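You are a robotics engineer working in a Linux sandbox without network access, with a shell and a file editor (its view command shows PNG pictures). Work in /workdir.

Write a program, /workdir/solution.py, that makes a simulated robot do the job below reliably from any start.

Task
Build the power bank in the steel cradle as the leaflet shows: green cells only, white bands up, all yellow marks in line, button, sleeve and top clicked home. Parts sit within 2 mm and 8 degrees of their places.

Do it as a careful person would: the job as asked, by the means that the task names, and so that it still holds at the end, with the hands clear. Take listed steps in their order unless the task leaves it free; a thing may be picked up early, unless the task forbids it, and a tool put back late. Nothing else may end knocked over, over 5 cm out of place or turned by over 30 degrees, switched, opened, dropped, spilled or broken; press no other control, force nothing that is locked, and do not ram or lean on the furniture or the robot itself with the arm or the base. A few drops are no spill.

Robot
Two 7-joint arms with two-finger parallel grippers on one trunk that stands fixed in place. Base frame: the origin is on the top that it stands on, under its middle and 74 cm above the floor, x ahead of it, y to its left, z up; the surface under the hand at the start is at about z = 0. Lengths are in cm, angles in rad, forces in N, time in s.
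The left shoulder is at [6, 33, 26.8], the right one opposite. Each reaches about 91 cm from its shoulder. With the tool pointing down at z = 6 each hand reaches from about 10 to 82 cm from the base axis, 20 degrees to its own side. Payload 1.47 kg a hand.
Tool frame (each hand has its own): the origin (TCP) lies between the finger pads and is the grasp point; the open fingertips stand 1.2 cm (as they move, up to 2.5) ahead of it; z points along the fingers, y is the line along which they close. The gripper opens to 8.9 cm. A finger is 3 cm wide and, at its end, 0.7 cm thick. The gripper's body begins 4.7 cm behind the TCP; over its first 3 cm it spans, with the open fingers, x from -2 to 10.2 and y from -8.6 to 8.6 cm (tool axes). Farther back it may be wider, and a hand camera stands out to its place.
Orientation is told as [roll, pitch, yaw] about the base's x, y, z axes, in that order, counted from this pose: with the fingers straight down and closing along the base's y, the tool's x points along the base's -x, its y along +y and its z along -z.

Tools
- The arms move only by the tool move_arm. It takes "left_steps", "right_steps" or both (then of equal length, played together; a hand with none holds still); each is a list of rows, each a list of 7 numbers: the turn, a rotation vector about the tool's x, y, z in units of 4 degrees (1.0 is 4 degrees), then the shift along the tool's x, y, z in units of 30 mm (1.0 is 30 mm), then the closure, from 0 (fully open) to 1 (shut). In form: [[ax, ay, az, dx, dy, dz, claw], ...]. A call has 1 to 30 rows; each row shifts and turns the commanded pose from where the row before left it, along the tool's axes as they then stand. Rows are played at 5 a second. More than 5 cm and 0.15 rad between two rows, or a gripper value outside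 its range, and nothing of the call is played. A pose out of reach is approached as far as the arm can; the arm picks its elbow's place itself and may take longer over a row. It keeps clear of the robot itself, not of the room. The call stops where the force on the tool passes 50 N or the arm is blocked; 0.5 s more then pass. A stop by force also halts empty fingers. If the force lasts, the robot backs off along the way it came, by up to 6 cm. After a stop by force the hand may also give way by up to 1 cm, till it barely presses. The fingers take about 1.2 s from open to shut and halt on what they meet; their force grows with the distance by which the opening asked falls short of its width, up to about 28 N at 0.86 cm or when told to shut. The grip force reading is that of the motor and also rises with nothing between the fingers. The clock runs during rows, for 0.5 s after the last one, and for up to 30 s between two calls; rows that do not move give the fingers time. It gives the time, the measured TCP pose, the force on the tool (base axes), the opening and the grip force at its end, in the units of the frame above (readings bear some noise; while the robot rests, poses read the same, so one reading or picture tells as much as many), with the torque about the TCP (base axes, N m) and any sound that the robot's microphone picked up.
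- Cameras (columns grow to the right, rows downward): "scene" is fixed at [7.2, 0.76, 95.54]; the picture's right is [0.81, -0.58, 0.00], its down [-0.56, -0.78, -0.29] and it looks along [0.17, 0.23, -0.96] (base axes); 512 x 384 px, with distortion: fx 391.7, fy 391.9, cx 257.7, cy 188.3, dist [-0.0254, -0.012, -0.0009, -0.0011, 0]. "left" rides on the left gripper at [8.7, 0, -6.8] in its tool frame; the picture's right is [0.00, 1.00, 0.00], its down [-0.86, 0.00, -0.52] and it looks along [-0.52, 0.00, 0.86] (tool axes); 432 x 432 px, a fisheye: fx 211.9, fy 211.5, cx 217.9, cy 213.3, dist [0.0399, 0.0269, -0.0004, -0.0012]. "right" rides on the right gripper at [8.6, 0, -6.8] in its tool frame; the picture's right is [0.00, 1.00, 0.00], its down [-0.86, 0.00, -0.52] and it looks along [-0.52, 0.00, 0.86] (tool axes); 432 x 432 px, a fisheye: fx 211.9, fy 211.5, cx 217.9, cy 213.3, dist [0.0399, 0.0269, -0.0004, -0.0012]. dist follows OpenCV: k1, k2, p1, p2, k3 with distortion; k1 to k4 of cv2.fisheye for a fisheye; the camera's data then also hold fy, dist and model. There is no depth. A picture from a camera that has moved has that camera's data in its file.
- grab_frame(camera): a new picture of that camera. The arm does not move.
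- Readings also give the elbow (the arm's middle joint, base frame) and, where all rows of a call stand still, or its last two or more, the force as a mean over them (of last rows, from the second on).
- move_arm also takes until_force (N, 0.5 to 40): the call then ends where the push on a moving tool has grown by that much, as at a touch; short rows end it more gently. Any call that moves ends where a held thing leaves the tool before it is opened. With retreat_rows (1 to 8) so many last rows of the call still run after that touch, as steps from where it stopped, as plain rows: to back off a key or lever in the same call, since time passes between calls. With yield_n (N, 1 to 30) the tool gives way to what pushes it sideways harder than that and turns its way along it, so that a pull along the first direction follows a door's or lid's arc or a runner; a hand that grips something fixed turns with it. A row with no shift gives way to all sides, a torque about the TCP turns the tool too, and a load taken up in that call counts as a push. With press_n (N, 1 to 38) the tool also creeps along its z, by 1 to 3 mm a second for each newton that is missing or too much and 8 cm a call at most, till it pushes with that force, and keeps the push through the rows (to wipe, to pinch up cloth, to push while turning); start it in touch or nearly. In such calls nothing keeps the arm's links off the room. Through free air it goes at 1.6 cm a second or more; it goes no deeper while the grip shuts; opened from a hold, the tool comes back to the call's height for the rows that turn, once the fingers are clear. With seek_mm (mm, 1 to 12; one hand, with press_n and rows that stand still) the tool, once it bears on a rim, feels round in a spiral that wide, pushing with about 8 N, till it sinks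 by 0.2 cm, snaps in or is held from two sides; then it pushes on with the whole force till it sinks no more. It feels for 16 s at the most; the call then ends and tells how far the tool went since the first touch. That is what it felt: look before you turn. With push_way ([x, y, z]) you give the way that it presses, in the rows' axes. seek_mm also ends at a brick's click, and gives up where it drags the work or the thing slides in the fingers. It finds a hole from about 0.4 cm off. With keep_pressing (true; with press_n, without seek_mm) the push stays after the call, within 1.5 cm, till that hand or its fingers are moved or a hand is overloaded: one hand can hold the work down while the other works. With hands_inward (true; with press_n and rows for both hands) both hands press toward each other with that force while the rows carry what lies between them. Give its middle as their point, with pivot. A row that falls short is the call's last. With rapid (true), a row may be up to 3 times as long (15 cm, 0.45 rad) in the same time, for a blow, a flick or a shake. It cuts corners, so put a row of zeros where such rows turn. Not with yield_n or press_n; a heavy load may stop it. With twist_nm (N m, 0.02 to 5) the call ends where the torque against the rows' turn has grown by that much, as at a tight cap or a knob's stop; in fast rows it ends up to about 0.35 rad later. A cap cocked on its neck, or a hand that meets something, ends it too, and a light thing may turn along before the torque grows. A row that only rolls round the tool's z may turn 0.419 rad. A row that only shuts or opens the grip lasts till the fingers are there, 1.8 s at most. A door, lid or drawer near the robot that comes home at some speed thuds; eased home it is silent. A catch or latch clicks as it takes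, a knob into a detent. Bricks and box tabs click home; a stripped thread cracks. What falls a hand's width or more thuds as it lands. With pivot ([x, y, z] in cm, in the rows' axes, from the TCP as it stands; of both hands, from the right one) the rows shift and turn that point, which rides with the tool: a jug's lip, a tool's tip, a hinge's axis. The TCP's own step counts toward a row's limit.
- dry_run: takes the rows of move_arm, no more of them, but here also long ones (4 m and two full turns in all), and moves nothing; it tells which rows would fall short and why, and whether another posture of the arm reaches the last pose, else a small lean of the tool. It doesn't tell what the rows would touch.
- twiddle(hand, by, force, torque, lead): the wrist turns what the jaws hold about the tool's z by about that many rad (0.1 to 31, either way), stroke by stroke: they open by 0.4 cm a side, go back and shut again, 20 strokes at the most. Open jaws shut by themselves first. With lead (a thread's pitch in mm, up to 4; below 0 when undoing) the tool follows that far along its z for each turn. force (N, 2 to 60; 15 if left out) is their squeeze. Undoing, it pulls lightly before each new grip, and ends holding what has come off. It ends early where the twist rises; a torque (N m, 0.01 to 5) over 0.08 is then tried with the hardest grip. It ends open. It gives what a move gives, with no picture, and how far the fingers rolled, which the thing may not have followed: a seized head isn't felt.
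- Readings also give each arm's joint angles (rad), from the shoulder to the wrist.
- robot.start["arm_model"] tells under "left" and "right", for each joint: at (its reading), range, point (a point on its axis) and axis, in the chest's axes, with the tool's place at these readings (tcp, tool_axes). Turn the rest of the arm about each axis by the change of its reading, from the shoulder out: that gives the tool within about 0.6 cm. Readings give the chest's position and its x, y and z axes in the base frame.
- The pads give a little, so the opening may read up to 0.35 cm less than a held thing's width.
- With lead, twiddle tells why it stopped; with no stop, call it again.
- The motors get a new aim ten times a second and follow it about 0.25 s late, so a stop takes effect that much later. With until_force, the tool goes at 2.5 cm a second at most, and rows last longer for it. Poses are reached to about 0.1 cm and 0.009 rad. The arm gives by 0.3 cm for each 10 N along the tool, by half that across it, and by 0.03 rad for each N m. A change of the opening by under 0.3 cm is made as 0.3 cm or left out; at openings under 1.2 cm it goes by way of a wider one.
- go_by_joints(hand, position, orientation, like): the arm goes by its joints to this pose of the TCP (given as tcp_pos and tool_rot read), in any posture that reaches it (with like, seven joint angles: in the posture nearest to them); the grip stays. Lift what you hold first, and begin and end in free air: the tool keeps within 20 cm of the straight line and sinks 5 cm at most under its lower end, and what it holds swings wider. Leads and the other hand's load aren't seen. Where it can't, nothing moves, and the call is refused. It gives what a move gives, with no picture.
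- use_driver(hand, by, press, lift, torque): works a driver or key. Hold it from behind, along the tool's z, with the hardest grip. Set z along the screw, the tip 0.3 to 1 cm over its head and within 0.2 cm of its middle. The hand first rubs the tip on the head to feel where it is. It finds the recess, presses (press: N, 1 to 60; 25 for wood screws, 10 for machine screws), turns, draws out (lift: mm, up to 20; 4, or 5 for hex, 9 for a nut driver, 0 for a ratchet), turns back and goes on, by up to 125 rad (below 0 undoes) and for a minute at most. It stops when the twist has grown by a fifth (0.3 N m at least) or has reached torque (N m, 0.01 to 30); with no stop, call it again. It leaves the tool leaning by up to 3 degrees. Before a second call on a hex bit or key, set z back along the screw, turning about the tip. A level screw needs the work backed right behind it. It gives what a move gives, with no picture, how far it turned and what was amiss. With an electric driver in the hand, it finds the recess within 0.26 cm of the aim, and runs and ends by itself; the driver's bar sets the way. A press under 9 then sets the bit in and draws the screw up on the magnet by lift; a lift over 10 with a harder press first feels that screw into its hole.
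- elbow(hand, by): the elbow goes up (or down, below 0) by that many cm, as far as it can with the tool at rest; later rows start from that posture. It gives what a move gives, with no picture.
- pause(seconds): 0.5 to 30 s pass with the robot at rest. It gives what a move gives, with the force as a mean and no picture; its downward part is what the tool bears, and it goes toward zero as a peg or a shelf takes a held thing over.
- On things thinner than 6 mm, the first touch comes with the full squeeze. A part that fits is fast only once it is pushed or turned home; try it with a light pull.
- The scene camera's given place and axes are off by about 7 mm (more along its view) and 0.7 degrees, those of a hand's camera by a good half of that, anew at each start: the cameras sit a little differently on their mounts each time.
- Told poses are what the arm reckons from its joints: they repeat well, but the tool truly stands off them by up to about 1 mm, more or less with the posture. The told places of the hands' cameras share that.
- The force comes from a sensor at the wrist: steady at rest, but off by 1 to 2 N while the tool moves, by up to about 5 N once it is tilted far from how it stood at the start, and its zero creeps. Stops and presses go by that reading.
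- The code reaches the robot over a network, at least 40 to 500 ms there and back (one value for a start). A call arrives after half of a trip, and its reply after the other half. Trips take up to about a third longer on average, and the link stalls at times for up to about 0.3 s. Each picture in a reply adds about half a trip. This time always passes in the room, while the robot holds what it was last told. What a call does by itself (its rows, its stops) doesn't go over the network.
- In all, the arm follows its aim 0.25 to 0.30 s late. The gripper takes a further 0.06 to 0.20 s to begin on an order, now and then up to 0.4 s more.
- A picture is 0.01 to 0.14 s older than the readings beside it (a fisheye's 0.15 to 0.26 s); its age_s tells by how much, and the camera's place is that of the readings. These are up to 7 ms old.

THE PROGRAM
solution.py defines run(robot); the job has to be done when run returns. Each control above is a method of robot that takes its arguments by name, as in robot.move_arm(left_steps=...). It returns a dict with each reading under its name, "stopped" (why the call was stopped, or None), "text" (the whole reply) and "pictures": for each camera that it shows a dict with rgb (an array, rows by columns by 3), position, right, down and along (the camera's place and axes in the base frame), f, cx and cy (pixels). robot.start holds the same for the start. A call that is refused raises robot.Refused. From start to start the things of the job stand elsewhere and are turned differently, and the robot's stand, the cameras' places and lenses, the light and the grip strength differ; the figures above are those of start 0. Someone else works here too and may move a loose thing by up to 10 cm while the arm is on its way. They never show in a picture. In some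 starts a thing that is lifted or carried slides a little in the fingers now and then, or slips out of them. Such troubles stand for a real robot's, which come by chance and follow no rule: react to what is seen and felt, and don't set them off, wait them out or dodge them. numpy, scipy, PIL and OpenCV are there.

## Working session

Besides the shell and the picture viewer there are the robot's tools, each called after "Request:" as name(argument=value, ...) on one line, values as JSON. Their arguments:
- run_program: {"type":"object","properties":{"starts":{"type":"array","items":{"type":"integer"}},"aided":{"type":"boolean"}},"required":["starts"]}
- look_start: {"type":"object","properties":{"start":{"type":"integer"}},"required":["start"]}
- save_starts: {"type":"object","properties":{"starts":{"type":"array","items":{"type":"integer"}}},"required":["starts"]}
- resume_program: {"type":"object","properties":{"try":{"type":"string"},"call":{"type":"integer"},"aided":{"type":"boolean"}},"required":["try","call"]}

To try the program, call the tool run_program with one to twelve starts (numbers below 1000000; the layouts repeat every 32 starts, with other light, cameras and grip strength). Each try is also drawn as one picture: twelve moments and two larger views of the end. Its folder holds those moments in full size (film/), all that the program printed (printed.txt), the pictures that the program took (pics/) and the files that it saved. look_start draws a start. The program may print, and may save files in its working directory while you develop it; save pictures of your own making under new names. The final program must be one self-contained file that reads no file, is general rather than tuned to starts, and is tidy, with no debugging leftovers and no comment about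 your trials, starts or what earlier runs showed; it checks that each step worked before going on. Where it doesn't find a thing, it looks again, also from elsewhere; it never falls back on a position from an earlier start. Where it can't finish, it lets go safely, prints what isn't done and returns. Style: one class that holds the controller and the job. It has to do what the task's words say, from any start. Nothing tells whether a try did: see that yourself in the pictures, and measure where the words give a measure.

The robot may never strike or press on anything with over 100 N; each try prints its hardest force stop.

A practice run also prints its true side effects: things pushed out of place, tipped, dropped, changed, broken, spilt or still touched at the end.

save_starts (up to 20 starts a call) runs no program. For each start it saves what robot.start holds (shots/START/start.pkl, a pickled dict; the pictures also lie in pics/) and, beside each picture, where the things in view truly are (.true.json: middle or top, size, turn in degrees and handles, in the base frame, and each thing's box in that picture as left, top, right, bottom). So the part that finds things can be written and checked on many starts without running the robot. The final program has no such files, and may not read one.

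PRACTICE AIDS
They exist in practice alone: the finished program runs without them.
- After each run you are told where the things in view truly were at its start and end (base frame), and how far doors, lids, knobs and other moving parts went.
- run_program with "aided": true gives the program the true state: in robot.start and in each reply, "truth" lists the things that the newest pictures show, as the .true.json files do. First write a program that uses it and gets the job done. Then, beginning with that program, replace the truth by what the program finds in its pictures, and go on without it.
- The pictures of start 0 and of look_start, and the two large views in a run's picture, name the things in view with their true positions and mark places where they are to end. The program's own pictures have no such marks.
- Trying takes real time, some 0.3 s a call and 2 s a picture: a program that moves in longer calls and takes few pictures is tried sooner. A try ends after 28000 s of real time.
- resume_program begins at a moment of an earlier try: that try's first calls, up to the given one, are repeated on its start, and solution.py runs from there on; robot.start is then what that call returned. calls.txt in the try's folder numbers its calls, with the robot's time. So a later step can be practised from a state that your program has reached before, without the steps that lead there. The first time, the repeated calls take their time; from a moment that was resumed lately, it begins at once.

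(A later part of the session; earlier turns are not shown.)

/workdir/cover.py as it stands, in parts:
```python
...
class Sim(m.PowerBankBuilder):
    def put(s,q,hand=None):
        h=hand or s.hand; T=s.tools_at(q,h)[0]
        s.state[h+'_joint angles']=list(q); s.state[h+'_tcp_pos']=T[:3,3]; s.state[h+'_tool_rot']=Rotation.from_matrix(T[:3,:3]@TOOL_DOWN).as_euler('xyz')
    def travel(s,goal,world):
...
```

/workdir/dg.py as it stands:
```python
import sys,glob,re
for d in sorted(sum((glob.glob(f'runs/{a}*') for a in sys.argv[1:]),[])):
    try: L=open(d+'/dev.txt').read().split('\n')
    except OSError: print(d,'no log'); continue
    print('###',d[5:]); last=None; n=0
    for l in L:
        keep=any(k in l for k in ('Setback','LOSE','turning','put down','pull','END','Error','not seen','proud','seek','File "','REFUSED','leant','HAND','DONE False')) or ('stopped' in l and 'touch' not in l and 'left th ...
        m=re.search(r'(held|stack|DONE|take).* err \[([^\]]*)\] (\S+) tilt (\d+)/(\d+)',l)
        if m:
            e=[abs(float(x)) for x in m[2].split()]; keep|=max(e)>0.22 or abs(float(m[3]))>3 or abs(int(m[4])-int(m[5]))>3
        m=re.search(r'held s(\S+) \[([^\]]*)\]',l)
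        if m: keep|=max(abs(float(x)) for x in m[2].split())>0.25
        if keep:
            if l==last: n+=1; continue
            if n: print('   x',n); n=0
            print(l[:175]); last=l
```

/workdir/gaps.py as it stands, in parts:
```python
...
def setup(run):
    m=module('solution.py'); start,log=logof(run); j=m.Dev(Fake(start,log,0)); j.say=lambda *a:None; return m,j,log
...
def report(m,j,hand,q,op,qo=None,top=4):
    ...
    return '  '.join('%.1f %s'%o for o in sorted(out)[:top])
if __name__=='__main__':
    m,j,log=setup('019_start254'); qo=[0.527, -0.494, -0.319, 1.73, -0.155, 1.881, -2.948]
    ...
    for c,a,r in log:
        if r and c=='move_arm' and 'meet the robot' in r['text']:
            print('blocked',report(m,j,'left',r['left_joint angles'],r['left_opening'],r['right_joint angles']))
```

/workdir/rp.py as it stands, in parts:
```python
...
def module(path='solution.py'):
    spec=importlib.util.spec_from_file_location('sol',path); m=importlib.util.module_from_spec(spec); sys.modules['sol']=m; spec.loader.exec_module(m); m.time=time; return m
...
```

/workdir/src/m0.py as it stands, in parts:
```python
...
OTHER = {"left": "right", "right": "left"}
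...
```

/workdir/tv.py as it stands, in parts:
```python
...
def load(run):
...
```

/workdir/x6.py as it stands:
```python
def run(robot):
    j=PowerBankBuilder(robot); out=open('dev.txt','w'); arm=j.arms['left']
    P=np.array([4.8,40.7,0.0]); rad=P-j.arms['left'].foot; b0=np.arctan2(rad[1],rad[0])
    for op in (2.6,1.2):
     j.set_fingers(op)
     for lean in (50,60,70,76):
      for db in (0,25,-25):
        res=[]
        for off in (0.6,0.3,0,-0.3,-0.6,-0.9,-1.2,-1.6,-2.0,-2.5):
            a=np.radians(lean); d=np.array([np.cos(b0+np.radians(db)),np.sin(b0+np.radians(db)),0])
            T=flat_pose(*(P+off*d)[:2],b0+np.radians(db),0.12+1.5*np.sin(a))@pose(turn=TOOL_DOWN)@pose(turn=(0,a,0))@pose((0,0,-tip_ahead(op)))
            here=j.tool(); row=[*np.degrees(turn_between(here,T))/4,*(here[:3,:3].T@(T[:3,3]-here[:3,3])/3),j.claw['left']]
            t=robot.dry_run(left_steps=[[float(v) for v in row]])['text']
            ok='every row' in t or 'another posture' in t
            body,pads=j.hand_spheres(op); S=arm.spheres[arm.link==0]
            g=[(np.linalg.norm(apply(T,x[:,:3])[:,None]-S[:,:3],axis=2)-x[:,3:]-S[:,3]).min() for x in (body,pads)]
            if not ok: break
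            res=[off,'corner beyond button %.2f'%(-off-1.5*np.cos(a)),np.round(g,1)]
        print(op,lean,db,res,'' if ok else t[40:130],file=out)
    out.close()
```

```bash
cd /workdir && python3 dg.py 022_start1016 | tail -60; ls runs | tail -8
```

```text
### 022_start1016
[2 t14 p0] HAND left
Setback: there is no free route for the arm.
[184 t462 p38] REFUSED go_by_joints it found no way there; nothing moved [-0.36 -0.35  0.76  2.73 -1.53 -0.28  1.53] [-0.21 -0.4   0.49  2.77 -0.74  0.19  1.62]
[202 t495 p41]   turning left cap err [ 0.06  0.02 -0.  ] 0.2 tilt 0/0 lean 60 -> 60 w 4.45 worth -5.5 room -0.7 q5 -0.6 cpu 9.1
[202 t495 p41]   turning right cap err [ 0.06  0.02 -0.  ] 0.2 tilt 0/0 lean 50 -> 50 w 4.45 worth -5.1 room -0.6 q5 0.6 cpu 9.7
[202 t495 p41] == pull left cap err [ 0.06  0.02 -0.  ] 0.2 tilt 0/0 [ -1.26 -17.57   0.45] cost 2.0 room 1.0 [ 4.62 -1.91  0.  ]
[212 t552 p42] LOSE cap [ -1.26 -17.75   0.45] 8 cap err [ 0.05 -0.16  0.  ] 0.2 tilt 0/0
[215 t555 p43]   pulled [(array([ -1.11, -17.  ,   0.8 ]), 0)]
[219 t571 p44]   turning left cap err [0.06 0.01 0.  ] -0.6 tilt 0/0 lean 50 -> 50 w 4.45 worth -4.0 room -0.3 q5 0.3 cpu 10.8
[219 t571 p44]   turning right cap err [0.06 0.01 0.  ] -0.6 tilt 0/0 lean -10 -> -10 w 4.45 worth -3.5 room -0.3 q5 0.1 cpu 12.9
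[219 t571 p44] == pull left cap err [0.06 0.01 0.  ] -0.6 tilt 0/0 [ -1.02 -16.99   0.45] cost 4.0 room 1.0 [5. 0. 0.]
[230 t628 p45] LOSE cap [ -1.05 -17.06   0.45] 3 cap err [ 0.03 -0.07  0.  ] -0.4 tilt 0/0
[233 t632 p46]   pulled [(array([ -1.09, -15.53,   0.8 ]), 0)]
[237 t646 p47]   turning left cap err [ 0.01 -0.01  0.  ] 0.0 tilt 0/0 lean 0 -> 0 w 4.45 worth -2.3 room 0.2 q5 -2.3 cpu 12.8
[237 t646 p47]   turning right cap err [ 0.01 -0.01  0.  ] 0.0 tilt 0/0 lean 0 -> 0 w 4.45 worth -1.5 room 0.2 q5 -0.0 cpu 12.8
[237 t646 p47] == pull left cap err [ 0.01 -0.01  0.  ] 0.0 tilt 0/0 [ -1.09 -15.53   0.45] cost 2.1 room 1.0 [3.54 3.54 0.  ]
[247 t702 p48] LOSE cap [ -1.04 -15.53   0.45] 3 cap err [ 0.06 -0.01  0.  ] -0.2 tilt 0/0
[250 t706 p49]   pulled [(array([ -4.2 , -11.82,   0.8 ]), 0)]
[254 t718 p50]   turning left cap err [ 0.07 -0.04 -0.  ] -0.0 tilt 0/0 lean 0 -> 0 w 4.45 worth -0.8 room 1.7 q5 -2.3 cpu 12.6
[254 t718 p50]   turning right cap err [ 0.07 -0.04 -0.  ] -0.0 tilt 0/0 lean 0 -> 0 w 4.45 worth -0.1 room 1.7 q5 -0.0 cpu 10.4
[257 t748 p50] HAND right
[292 t832 p57] LOSE cap [8.47 9.95 0.48] 0 cap err [12.58 21.72  0.03] -60.0 tilt 0/0
[294 t834 p58]   put down [ 8.42 10.02 11.01] [(array([ 8.47, 10.  ,  0.8 ]), 0)]
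[336 t914 p67] HAND left
[346 t970 p67]     go_by_joints  tcp [ 1.31 -8.63 72.12]  F [-0.8  0.6  0.3] op 4.03 ['the left forearm leant on something, up to 41 N', 'hardest press of base, trunk or arm s
[350 t985 p67]     go_by_joints  tcp [ 28.65 -63.25  47.01]  F [-0.6 -0.1  0.6] op 4.03 ['the left upper arm leant on something, up to 141 N', 'hardest press of base, trunk or
[350 t985 p67] REFUSED go_by_joints it found no way there; nothing moved [-1.64  0.63 -2.22  2.13  2.5  -0.12  0.68] [-2.76 -1.16  0.03  2.62  1.79 -1.37  1.42]
Setback: there is no free route for the arm.
   x 8
[397 t1103 p71] LOSE board [-12.46  -1.97   0.85] 0 board err [-19.41  27.53   0.05] -176.9 tilt 0/0
[399 t1104 p72]   put down [-13.4   -2.46  11.34] [(array([-12.37,  -2.07,   0.81]), 0)]
[525 t1343 p94]   turning left top err [-0.03  0.03 -0.05] 0.5 tilt 0/0 lean 0 -> 0 w 5.0 worth 0.0 room 0.9 q5 0.3 cpu 5.6
[552 t1405 p98] LOSE top [-15.49   4.05   0.53] 0 top err [ 4.88 15.2  -0.07] -59.5 tilt 0/0
[554 t1407 p99]   put down [-14.66   5.21  10.98] [(array([-15.38,   3.95,   0.61]), 0)]
[601 t1494 p107] HAND right
[601 t1494 p107] END 11 cpu 825 MB 882 mount [-0.13 -0.15  0.14]
020_start20
021_start1
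022_start1000
022_start1010
022_start1012
022_start1016
022_start1022
022_start1023
```

```bash
cd /workdir && grep -n "" runs/022_start1016/dev.txt | sed -n '/\[336 /,/\[397 /p' | cut -c1-220 | head -50; cat > tmp_f.py <<'E'
from gaps import *
def show(run,lo,hi):
    m,j,log=setup(run); n=0; prev=None
    for c,a,r in log:
        if r: n+=1
        if lo<=n<=hi and r and c in('go_by_joints','move_arm'):
            h=a.get('hand') or ('left' if 'left_steps' in a else 'right'); o=m.OTHER[h]
            q=np.array(r[h+'_joint angles'])
            print(n,c,h,'t',r['t'],'q',q,'like',np.array(a.get('like',[])),'tcp',r[h+'_tcp_pos'],'elbow',r[h+'_elbow'])
            if prev is not None and c=='go_by_joints':
                q0=np.array(prev[h+'_joint angles'])
                for u in (0.25,0.5,0.75,1): print('      ',u,report(m,j,h,q0+(q-q0)*u,r[h+'_opening'],r[o+'_joint angles'],3))
            if 'leant' in r['text']: print('   ',[l for l in r['text'].split('\n') if 'leant' in l or 'hardest' in l])
        if r and 'left_joint angles' in r: prev=r
if __name__=='__main__': show(sys.argv[1],int(sys.argv[2]),int(sys.argv[3]))
E
python3 tmp_f.py 022_start1016 337 352; python3 tmp_f.py 022_start1022 278 284
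```

```text
111:[336 t914 p67] HAND left
112:[336 t914 p67] == take left board err [ 0.02  0.14 -0.05] 0.5 tilt 0/0 [  7.02 -29.37   0.74] cost 5.3 room 1.6 tries 2
113:[337 t916 p67]   route 7 zmax 52 lean 59 cpu 19.2
114:[339 t938 p67]   route 7 zmax 52 lean 89 cpu 9.9
115:[344 t959 p67]   route 4 zmax 63 lean 116 cpu 4.7
116:[346 t970 p67]     go_by_joints  tcp [ 1.31 -8.63 72.12]  F [-0.8  0.6  0.3] op 4.03 ['the left forearm leant on something, up to 41 N', 'hardest press of base, trunk or arm so far: 37 N', 'stops so far: 1', 'stopped
117:[347 t974 p67]   route 4 zmax 63 lean 113 cpu 2.6
118:[350 t985 p67]     go_by_joints  tcp [ 28.65 -63.25  47.01]  F [-0.6 -0.1  0.6] op 4.03 ['the left upper arm leant on something, up to 141 N', 'hardest press of base, trunk or arm so far: 78 N', 'stops so far: 2', 's
119:[350 t985 p67] REFUSED go_by_joints it found no way there; nothing moved [-1.64  0.63 -2.22  2.13  2.5  -0.12  0.68] [-2.76 -1.16  0.03  2.62  1.79 -1.37  1.42]
120:Setback: there is no free route for the arm.
121:[350 t985 p67] == take left board err [ 0.02  0.14 -0.05] 0.5 tilt 0/0 [  7.02 -29.37   0.74] cost 11.4 room 0.5 tries 2
122:[351 t987 p67]   route 4 zmax 47 lean 79 cpu 0.7
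123:[373 t1025 p71]   held s0.70 [-0.    0.08  0.01] [ 0.   -0.06 -0.07] board err [ 0.1  -0.12 -0.06] -0.1 tilt 0/0
124:[374 t1028 p71]   route None  cpu 28.1
125:Setback: there is no free route for the arm.
126:[374 t1028 p71]   route None  cpu 29.4
127:Setback: there is no free route for the arm.
128:[374 t1028 p71]   route None  cpu 29.0
129:Setback: there is no free route for the arm.
130:[374 t1028 p71]   route None  cpu 28.4
131:Setback: there is no free route for the arm.
132:[374 t1028 p71]   route None  cpu 29.9
133:Setback: there is no free route for the arm.
134:[374 t1028 p71]   route None  cpu 29.2
135:Setback: there is no free route for the arm.
136:[374 t1028 p71]   route None  cpu 26.5
137:Setback: there is no free route for the arm.
138:[374 t1028 p71]   route None  cpu 29.7
139:Setback: there is no free route for the arm.
140:[374 t1028 p71]   route 9 zmax 44 lean 60 cpu 18.5
141:[393 t1096 p71]     move_arm  tcp [-13.49  -2.49   3.24] foot 0.08 F [-0.3 -0.7  1.1] op 2.6 ['hardest press of base, trunk or arm so far: 78 N', 'stops so far: 2', 'stopped in row 10 (left hand): touch']
142:[394 t1097 p71]     move_arm  tcp [-13.38  -2.46   3.25] foot 0.09 F [-0.1 -0.9  1. ] op 2.6 ['hardest press of base, trunk or arm so far: 78 N', 'stops so far: 2', 'stopped in row 3 (left hand): touch']
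143:[397 t1103 p71] LOSE board [-12.46  -1.97   0.85] 0 board err [-19.41  27.53   0.05] -176.9 tilt 0/0
337 move_arm left t 916.0 q [ 0.49 -0.49 -0.3   1.74 -0.15  1.87  1.72] like [] tcp [36.04, 32.99, 48.0] elbow [-1.6, 38.8, 54.99]
338 go_by_joints left t 936.9 q [-0.01 -1.   -0.05  2.12 -0.04  1.73  1.34] like [-0.04 -1.   -0.05  2.12 -0.03  1.73  1.32] tcp [25.86, 35.81, 47.54] elbow [-15.88, 33.0, 47.03]
       0.25 8.7 L3-L0 z27  18.2 G[  0  -2 -10]-L4 z66  18.7 L5-L2 z41
       0.5 8.7 L3-L0 z27  18.0 L5-L2 z39  18.6 G[  0  -2 -10]-L4 z64
       0.75 8.7 L3-L0 z27  17.2 L5-L2 z38  18.8 L2-mast z31
       1 8.7 L3-L0 z27  16.4 L5-L2 z36  17.8 L2-mast z31
339 go_by_joints left t 938.5 q [-0.13 -1.43  0.16  2.49 -0.17  1.6   1.27] like [-0.57 -1.51  0.2   2.5   0.08  1.59  0.92] tcp [21.54, 36.55, 41.71] elbow [-21.89, 28.39, 36.11]
       0.25 8.7 L3-L0 z27  15.6 L5-L2 z34  17.5 L2-mast z31
       0.5 8.7 L3-L0 z27  14.7 L5-L2 z33  16.4 pad-L0 z27
       0.75 8.7 L3-L0 z27  13.7 L5-L2 z31  14.7 G[ 0 -5 -4]-L0 z27
       1 8.7 L3-L0 z27  12.7 L5-L2 z29  12.9 G[ 0 -5 -4]-L0 z27
340 go_by_joints left t 950.0 q [-0.58 -1.2   0.35  2.43  0.3   1.52  1.21] like [-0.57 -1.2   0.35  2.43  0.3   1.52  1.21] tcp [29.59, 31.38, 38.66] elbow [-14.4, 17.52, 42.0]
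       0.25 8.7 L3-L0 z27  12.9 L5-L2 z30  13.1 G[ 0 -5 -4]-L0 z27
       0.5 8.7 L3-L0 z27  13.1 L5-L2 z31  13.5 G[ 0 -5 -4]-L1 z27
       0.75 8.7 L3-L0 z27  11.9 L4-mast z51  12.0 L3-mast z42
       1 8.7 L3-L0 z27  9.0 L3-mast z42  10.1 L4-mast z51
341 go_by_joints left t 951.6 q [-1.03 -0.98  0.55  2.36  0.77  1.45  1.14] like [-1.02 -0.98  0.54  2.37  0.77  1.44  1.15] tcp [40.27, 32.29, 36.19] elbow [-2.91, 12.91, 46.81]
       0.25 6.5 L3-mast z44  8.7 L3-L0 z27  9.5 L4-mast z51
       0.5 5.0 L3-mast z44  8.7 L3-L0 z27  10.2 L4-mast z51
       0.75 4.8 L3-mast z44  8.7 L3-L0 z27  12.0 L4-mast z49
       1 6.0 L3-mast z44  8.7 L3-L0 z27  11.4 L4-mast z49
342 go_by_joints left t 953.2 q [-1.39 -0.71  0.69  2.3   1.19  1.31  1.11] like [-1.46 -0.76  0.73  2.31  1.24  1.36  1.08] tcp [49.86, 40.96, 36.38] elbow [6.41, 16.61, 51.68]
       0.25 8.2 L3-mast z44  8.7 L3-L0 z27  12.3 L4-mast z49
       0.5 8.7 L3-L0 z27  10.7 L3-mast z44  13.8 L4-mast z51
       0.75 8.7 L3-L0 z27  13.4 L3-mast z46  14.6 L5-L2 z39
       1 8.7 L3-L0 z27  14.7 L5-L2 z40  15.9 L3-mast z44
343 go_by_joints left t 955.3 q [-1.54 -1.22  0.83  2.28  0.68  1.14  1.98] like [-1.6  -1.29  0.82  2.27  0.76  1.2   1.92] tcp [43.96, 46.77, 40.26] elbow [9.02, 6.5, 40.1]
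       0.25 8.7 L3-L0 z27  13.8 L3-mast z42  14.6 L4-mast z49
       0.5 8.7 L3-L0 z27  11.7 L3-mast z46  11.8 L4-mast z47
       0.75 8.7 L3-L0 z27  9.7 L4-mast z46  9.8 L3-mast z44
       1 8.0 L4-mast z42  8.5 L3-mast z40  8.7 L3-L0 z27
344 go_by_joints left t 959.0 q [-1.88 -0.99  1.41  1.63  2.6  -1.24  0.31] like [-1.75 -1.82  0.92  2.23  0.28  1.04  2.76] tcp [40.91, 44.15, 50.15] elbow [18.3, 11.71, 43.5]
       0.25 8.7 L3-L0 z27  11.7 L4-mast z42  12.0 L3-mast z40
       0.5 8.7 L3-L0 z27  14.1 L3-mast z32  14.8 L2-mast z31
       0.75 8.7 L3-L0 z27  15.9 L3-mast z32  16.2 L2-mast z31
       1 8.7 L3-L0 z27  14.7 G[  2   0 -12]-L4 z49  16.3 G[ 9  0 -8]-L2 z32
345 go_by_joints left t 965.5 q [-1.83 -1.13  1.01  2.1   2.07 -1.46  0.24] like [-1.93 -1.26  0.96  2.08  2.19 -1.33  0.14] tcp [16.56, 41.09, 62.01] elbow [16.69, 9.69, 41.91]
       0.25 8.7 L3-L0 z27  14.0 G[  2   0 -12]-L4 z49  15.7 G[ 9  0 -8]-L2 z32
       0.5 8.7 L3-L0 z27  13.2 G[  2   0 -12]-L4 z49  15.8 G[ 9  0 -8]-L2 z32
       0.75 8.7 L3-L0 z27  12.4 G[  2   0 -12]-L4 z49  16.1 L3-mast z31
       1 8.7 L3-L0 z27  10.7 G[ 9  0 -8]-L4 z54  15.2 G[ 9  0 -8]-L3 z46
346 go_by_joints left t 970.2 q [ 0.2  -1.25 -0.34  2.49  1.75  1.18  0.55] like [-1.97 -1.52  0.5   2.52  1.78 -1.42 -0.03] tcp [24.03, 25.68, 72.12] elbow [-19.49, 39.8, 40.6]
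       0.25 5.7 L3-mast z44  6.0 L4-mast z46  8.7 L3-L0 z27
       0.5 4.2 L3-mast z42  7.5 L4-mast z51  8.7 L3-L0 z27
       0.75 8.7 L3-L0 z27  13.8 L5-L2 z33  15.7 L2-mast z29
       1 8.7 L3-L0 z27  12.8 L5-L2 z32  16.9 L5-L0 z27
    ['the left forearm leant on something, up to 41 N', 'hardest press of base, trunk or arm so far: 37 N']
347 go_by_joints left t 974.2 q [-1.82 -1.13  1.01  2.1   2.07 -1.46  0.24] like [-1.83 -1.13  1.01  2.1   2.07 -1.46  0.24] tcp [16.62, 41.0, 61.96] elbow [16.58, 9.6, 41.9]
       0.25 8.7 L3-L0 z27  13.8 L5-L2 z33  15.7 L2-mast z29
       0.5 4.2 L3-mast z42  7.5 L4-mast z51  8.7 L3-L0 z27
       0.75 5.7 L3-mast z44  6.0 L4-mast z46  8.7 L3-L0 z27
       1 8.7 L3-L0 z27  10.7 G[ 9  0 -8]-L4 z54  15.2 G[ 9  0 -8]-L3 z46
348 go_by_joints left t 978.8 q [-2.27 -1.13  0.52  2.37  1.92 -1.43  0.85] like [-2.31 -1.14  0.52  2.36  1.94 -1.4   0.83] tcp [-5.48, 34.18, 60.73] elbow [23.79, 16.0, 43.51]
       0.25 8.7 L3-L0 z27  11.4 G[ 9  0 -8]-L4 z55  15.6 L5-L2 z31
       0.5 8.7 L3-L0 z27  12.0 G[  2   0 -12]-L4 z52  15.3 L5-L2 z31
       0.75 8.7 L3-L0 z27  12.2 G[  2   0 -12]-L4 z53  14.7 L5-L2 z34
       1 8.7 L3-L0 z27  12.4 G[  2   0 -12]-L4 z54  14.1 L5-L2 z34
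349 go_by_joints left t 980.7 q [-2.76 -1.16  0.03  2.62  1.79 -1.37  1.42] like [-2.8  -1.16  0.04  2.62  1.8  -1.34  1.42] tcp [-9.3, 12.74, 49.48] elbow [29.1, 24.01, 43.31]
       0.25 8.7 L3-L0 z27  12.7 G[  0   2 -10]-L4 z54  13.4 L5-L2 z34
       0.5 8.7 L3-L0 z27  12.7 L5-L2 z34  12.8 G[  0   2 -10]-L4 z54
       0.75 8.7 L3-L0 z27  12.0 L5-L2 z34  12.0 pad-mast z51
       1 6.7 pad-mast z49  8.7 L3-L0 z27  11.3 L5-L2 z34
350 go_by_joints left t 984.8 q [-1.64  0.63 -2.22  2.13  2.5  -0.12  0.68] like [-2.7  -0.72 -0.41  2.68  1.02 -1.31  1.54] tcp [-30.78, -1.31, 47.03] elbow [0.81, 47.27, 52.4]
       0.25 8.7 L3-L0 z27  12.6 L5-L2 z40  13.1 G[ 0  5 -4]-mast z38
       0.5 8.7 L3-L0 z27  11.4 L4-mast z53  13.9 L5-L2 z43
       0.75 8.7 L3-L0 z27  14.1 G[ 9  0 -8]-mast z27  14.6 L6-mast z40
       1 8.5 G[  0   2 -10]-mast z53  8.7 L3-L0 z27  10.0 L6-mast z53
    ['the left upper arm leant on something, up to 141 N', 'hardest press of base, trunk or arm so far: 78 N']
351 move_arm left t 986.7 q [-1.64  0.63 -2.22  2.13  2.5  -0.12  0.68] like [] tcp [-30.79, -1.3, 47.04] elbow [0.81, 47.27, 52.4]
352 go_by_joints left t 989.1 q [-1.7   0.21 -1.68  2.22  2.41 -0.23  0.7 ] like [-1.68  0.19 -1.68  2.23  2.33 -0.25  0.77] tcp [-39.34, 11.77, 23.35] elbow [0.1, 37.92, 55.6]
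       0.25 8.7 L3-L0 z27  12.9 G[  0   2 -10]-mast z49  13.5 L6-mast z49
       0.5 8.7 L3-L0 z27  15.9 L5-L2 z43  16.7 L6-mast z47
       0.75 8.7 L3-L0 z27  15.7 L5-L2 z43  19.5 L6-mast z47
       1 8.7 L3-L0 z27  15.5 L5-L2 z44  21.1 L4-mast z72
    ['the left upper arm leant on something, up to 13 N', 'hardest press of base, trunk or arm so far: 78 N']
279 move_arm left t 639.7 q [ 2.66 -0.98 -1.58  2.69 -0.34  1.57 -2.19] like [] tcp [3.36, 20.79, 11.41] elbow [29.99, 39.79, 43.0]
280 go_by_joints left t 643.9 q [ 2.36 -0.83 -0.96  2.77 -0.35  1.53 -1.42] like [ 2.4  -0.87 -1.    2.77 -0.38  1.55 -1.37] tcp [6.26, 18.99, 13.64] elbow [22.81, 43.78, 48.81]
       0.25 4.3 pad-L0 z11  7.9 G[ 9  0 -8]-L1 z27  8.2 G[  0  -2 -10]-mast z16
       0.5 4.8 pad-L0 z11  8.2 G[  0  -2 -10]-mast z17  8.7 L3-L0 z27
       0.75 5.1 pad-L0 z15  8.3 G[  0  -2 -10]-mast z17  8.7 G[ 0  5 -4]-L1 z27
       1 5.4 pad-L0 z15  8.0 G[ 0  5 -4]-L1 z27  8.6 G[  0  -2 -10]-mast z17
281 go_by_joints left t 645.8 q [ 2.08 -0.75 -0.36  2.85 -0.39  1.52 -0.59] like [ 2.14 -0.77 -0.41  2.85 -0.42  1.54 -0.56] tcp [9.34, 18.63, 14.89] elbow [15.6, 46.51, 51.51]
       0.25 5.4 G[ 0  5 -4]-L0 z19  7.6 G[ 0  5 -4]-L1 z27  8.6 L6-mast z29
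       0.5 5.3 G[ 0  5 -4]-L0 z19  7.3 L6-mast z34  7.4 G[ 0  5 -4]-L1 z27
       0.75 5.3 G[ 0  5 -4]-L0 z19  5.9 L6-mast z34  7.3 G[ 9  0 -8]-mast z19
       1 4.7 L6-mast z36  5.3 G[ 0  5 -4]-L0 z19  6.3 G[ 9  0 -8]-mast z17
282 go_by_joints left t 647.2 q [ 2.03 -0.81 -0.25  2.9  -0.42  1.52 -0.4 ] like [ 1.88 -0.66  0.17  2.93 -0.46  1.53  0.26] tcp [10.0, 18.79, 15.02] elbow [15.0, 48.2, 50.81]
       0.25 4.8 L6-mast z36  5.3 G[ 0  5 -4]-L0 z19  6.2 G[ 9  0 -8]-mast z17
       0.5 4.9 L6-mast z36  5.2 G[ 0  5 -4]-L0 z19  6.0 G[ 9  0 -8]-mast z17
       0.75 5.0 L6-mast z36  5.2 G[ 0  5 -4]-L0 z19  5.9 G[ 9  0 -8]-mast z17
       1 5.2 L6-mast z36  5.2 G[ 0  5 -4]-L0 z19  5.7 G[ 9  0 -8]-mast z17
    ['the left upper arm leant on something, up to 53 N', 'hardest press of base, trunk or arm so far: 37 N']
283 go_by_joints left t 648.4 q [ 2.03 -0.74 -0.31  2.85 -0.37  1.51 -0.62] like [ 2.08 -0.75 -0.36  2.85 -0.39  1.52 -0.59] tcp [9.41, 18.62, 14.92] elbow [14.51, 46.61, 51.91]
       0.25 5.0 L6-mast z36  5.2 G[ 0  5 -4]-L0 z19  5.9 G[ 9  0 -8]-mast z17
       0.5 4.8 L6-mast z36  5.3 G[ 0  5 -4]-L0 z19  6.0 G[ 9  0 -8]-mast z17
       0.75 4.7 L6-mast z36  5.3 G[ 0  5 -4]-L0 z19  6.1 G[ 9  0 -8]-mast z17
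       1 4.6 L6-mast z36  5.4 G[ 0  5 -4]-L0 z19  6.3 G[ 9  0 -8]-mast z17
    ['the left upper arm leant on something, up to 7 N', 'hardest press of base, trunk or arm so far: 37 N']
284 go_by_joints left t 652.3 q [ 2.12 -0.67 -0.06  2.78 -0.2   1.71  0.16] like [ 2.19 -0.67 -0.12  2.78 -0.22  1.71  0.2 ] tcp [5.33, 22.08, 18.21] elbow [13.58, 44.89, 52.99]
       0.25 3.5 L6-mast z36  5.1 pad-L0 z15  5.8 G[ 9  0 -8]-mast z17
       0.5 2.9 L6-mast z38  4.2 pad-L0 z15  5.6 G[ 9  0 -8]-mast z17
       0.75 2.6 L6-mast z38  3.5 pad-L0 z15  5.7 G[ 9  0 -8]-mast z17
       1 2.9 pad-L0 z15  3.1 L6-mast z38  6.1 G[ 9  0 -8]-mast z19
```

```bash
cd /workdir && ls runs | tr '\n' ' '; du -sh runs; cat > tmp_g.py <<'E'
from gaps import *
import glob
m=module('solution.py'); out=[]
for d in sorted(glob.glob('runs/*/log.pkl')):
    try: start,log=pickle.load(open(d,'rb'))
    except Exception as e: print(d,e); continue
    prev=start; n=0; C=None
    for c,a,r in log:
        for t in (r or {}).get('truth',[]) or []:
            if t['name']=='steel cradle' and C is None: C=(t['centre'][0],t['centre'][1],t['yaw'])
    for c,a,r in log:
        if r: n+=1
        if c in('go_by_joints','move_arm'):
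            h=a.get('hand') or ('left' if 'left_steps' in a else 'right'); o=m.OTHER[h]
            out.append(dict(run=d.split('/')[1],n=n,c=c,h=h,q0=np.array(prev[h+'_joint angles']),like=np.array(a.get('like',[np.nan]*7)),q=np.array(r[h+'_joint angles']) if r else None,qo=np.array(prev[o+'_joint angles']),op=prev[h+'_opening'],
               text=[l for l in r['text'].split('\n') if 'leant' in l or 'stopped' in l or 'way' in l] if r else 'REFUSED',C=C,dt=r['t']-prev['t'] if r else 0))
        if r and 'left_joint angles' in r: prev=r
pickle.dump(out,open('moves.pkl','wb')); print(len(out))
E
python3 tmp_g.py
```

```text
015_start107 015_start112 015_start121 015_start200 015_start203 015_start212 016_start20 017_start20 018_start20 019_start107 019_start232 019_start242 019_start244 019_start248 019_start254 020_start20 021_start1 022_start1000 022_start1010 022_start1012 022_start1016 022_start1022 022_start1023 1.6G	runs
5239
```

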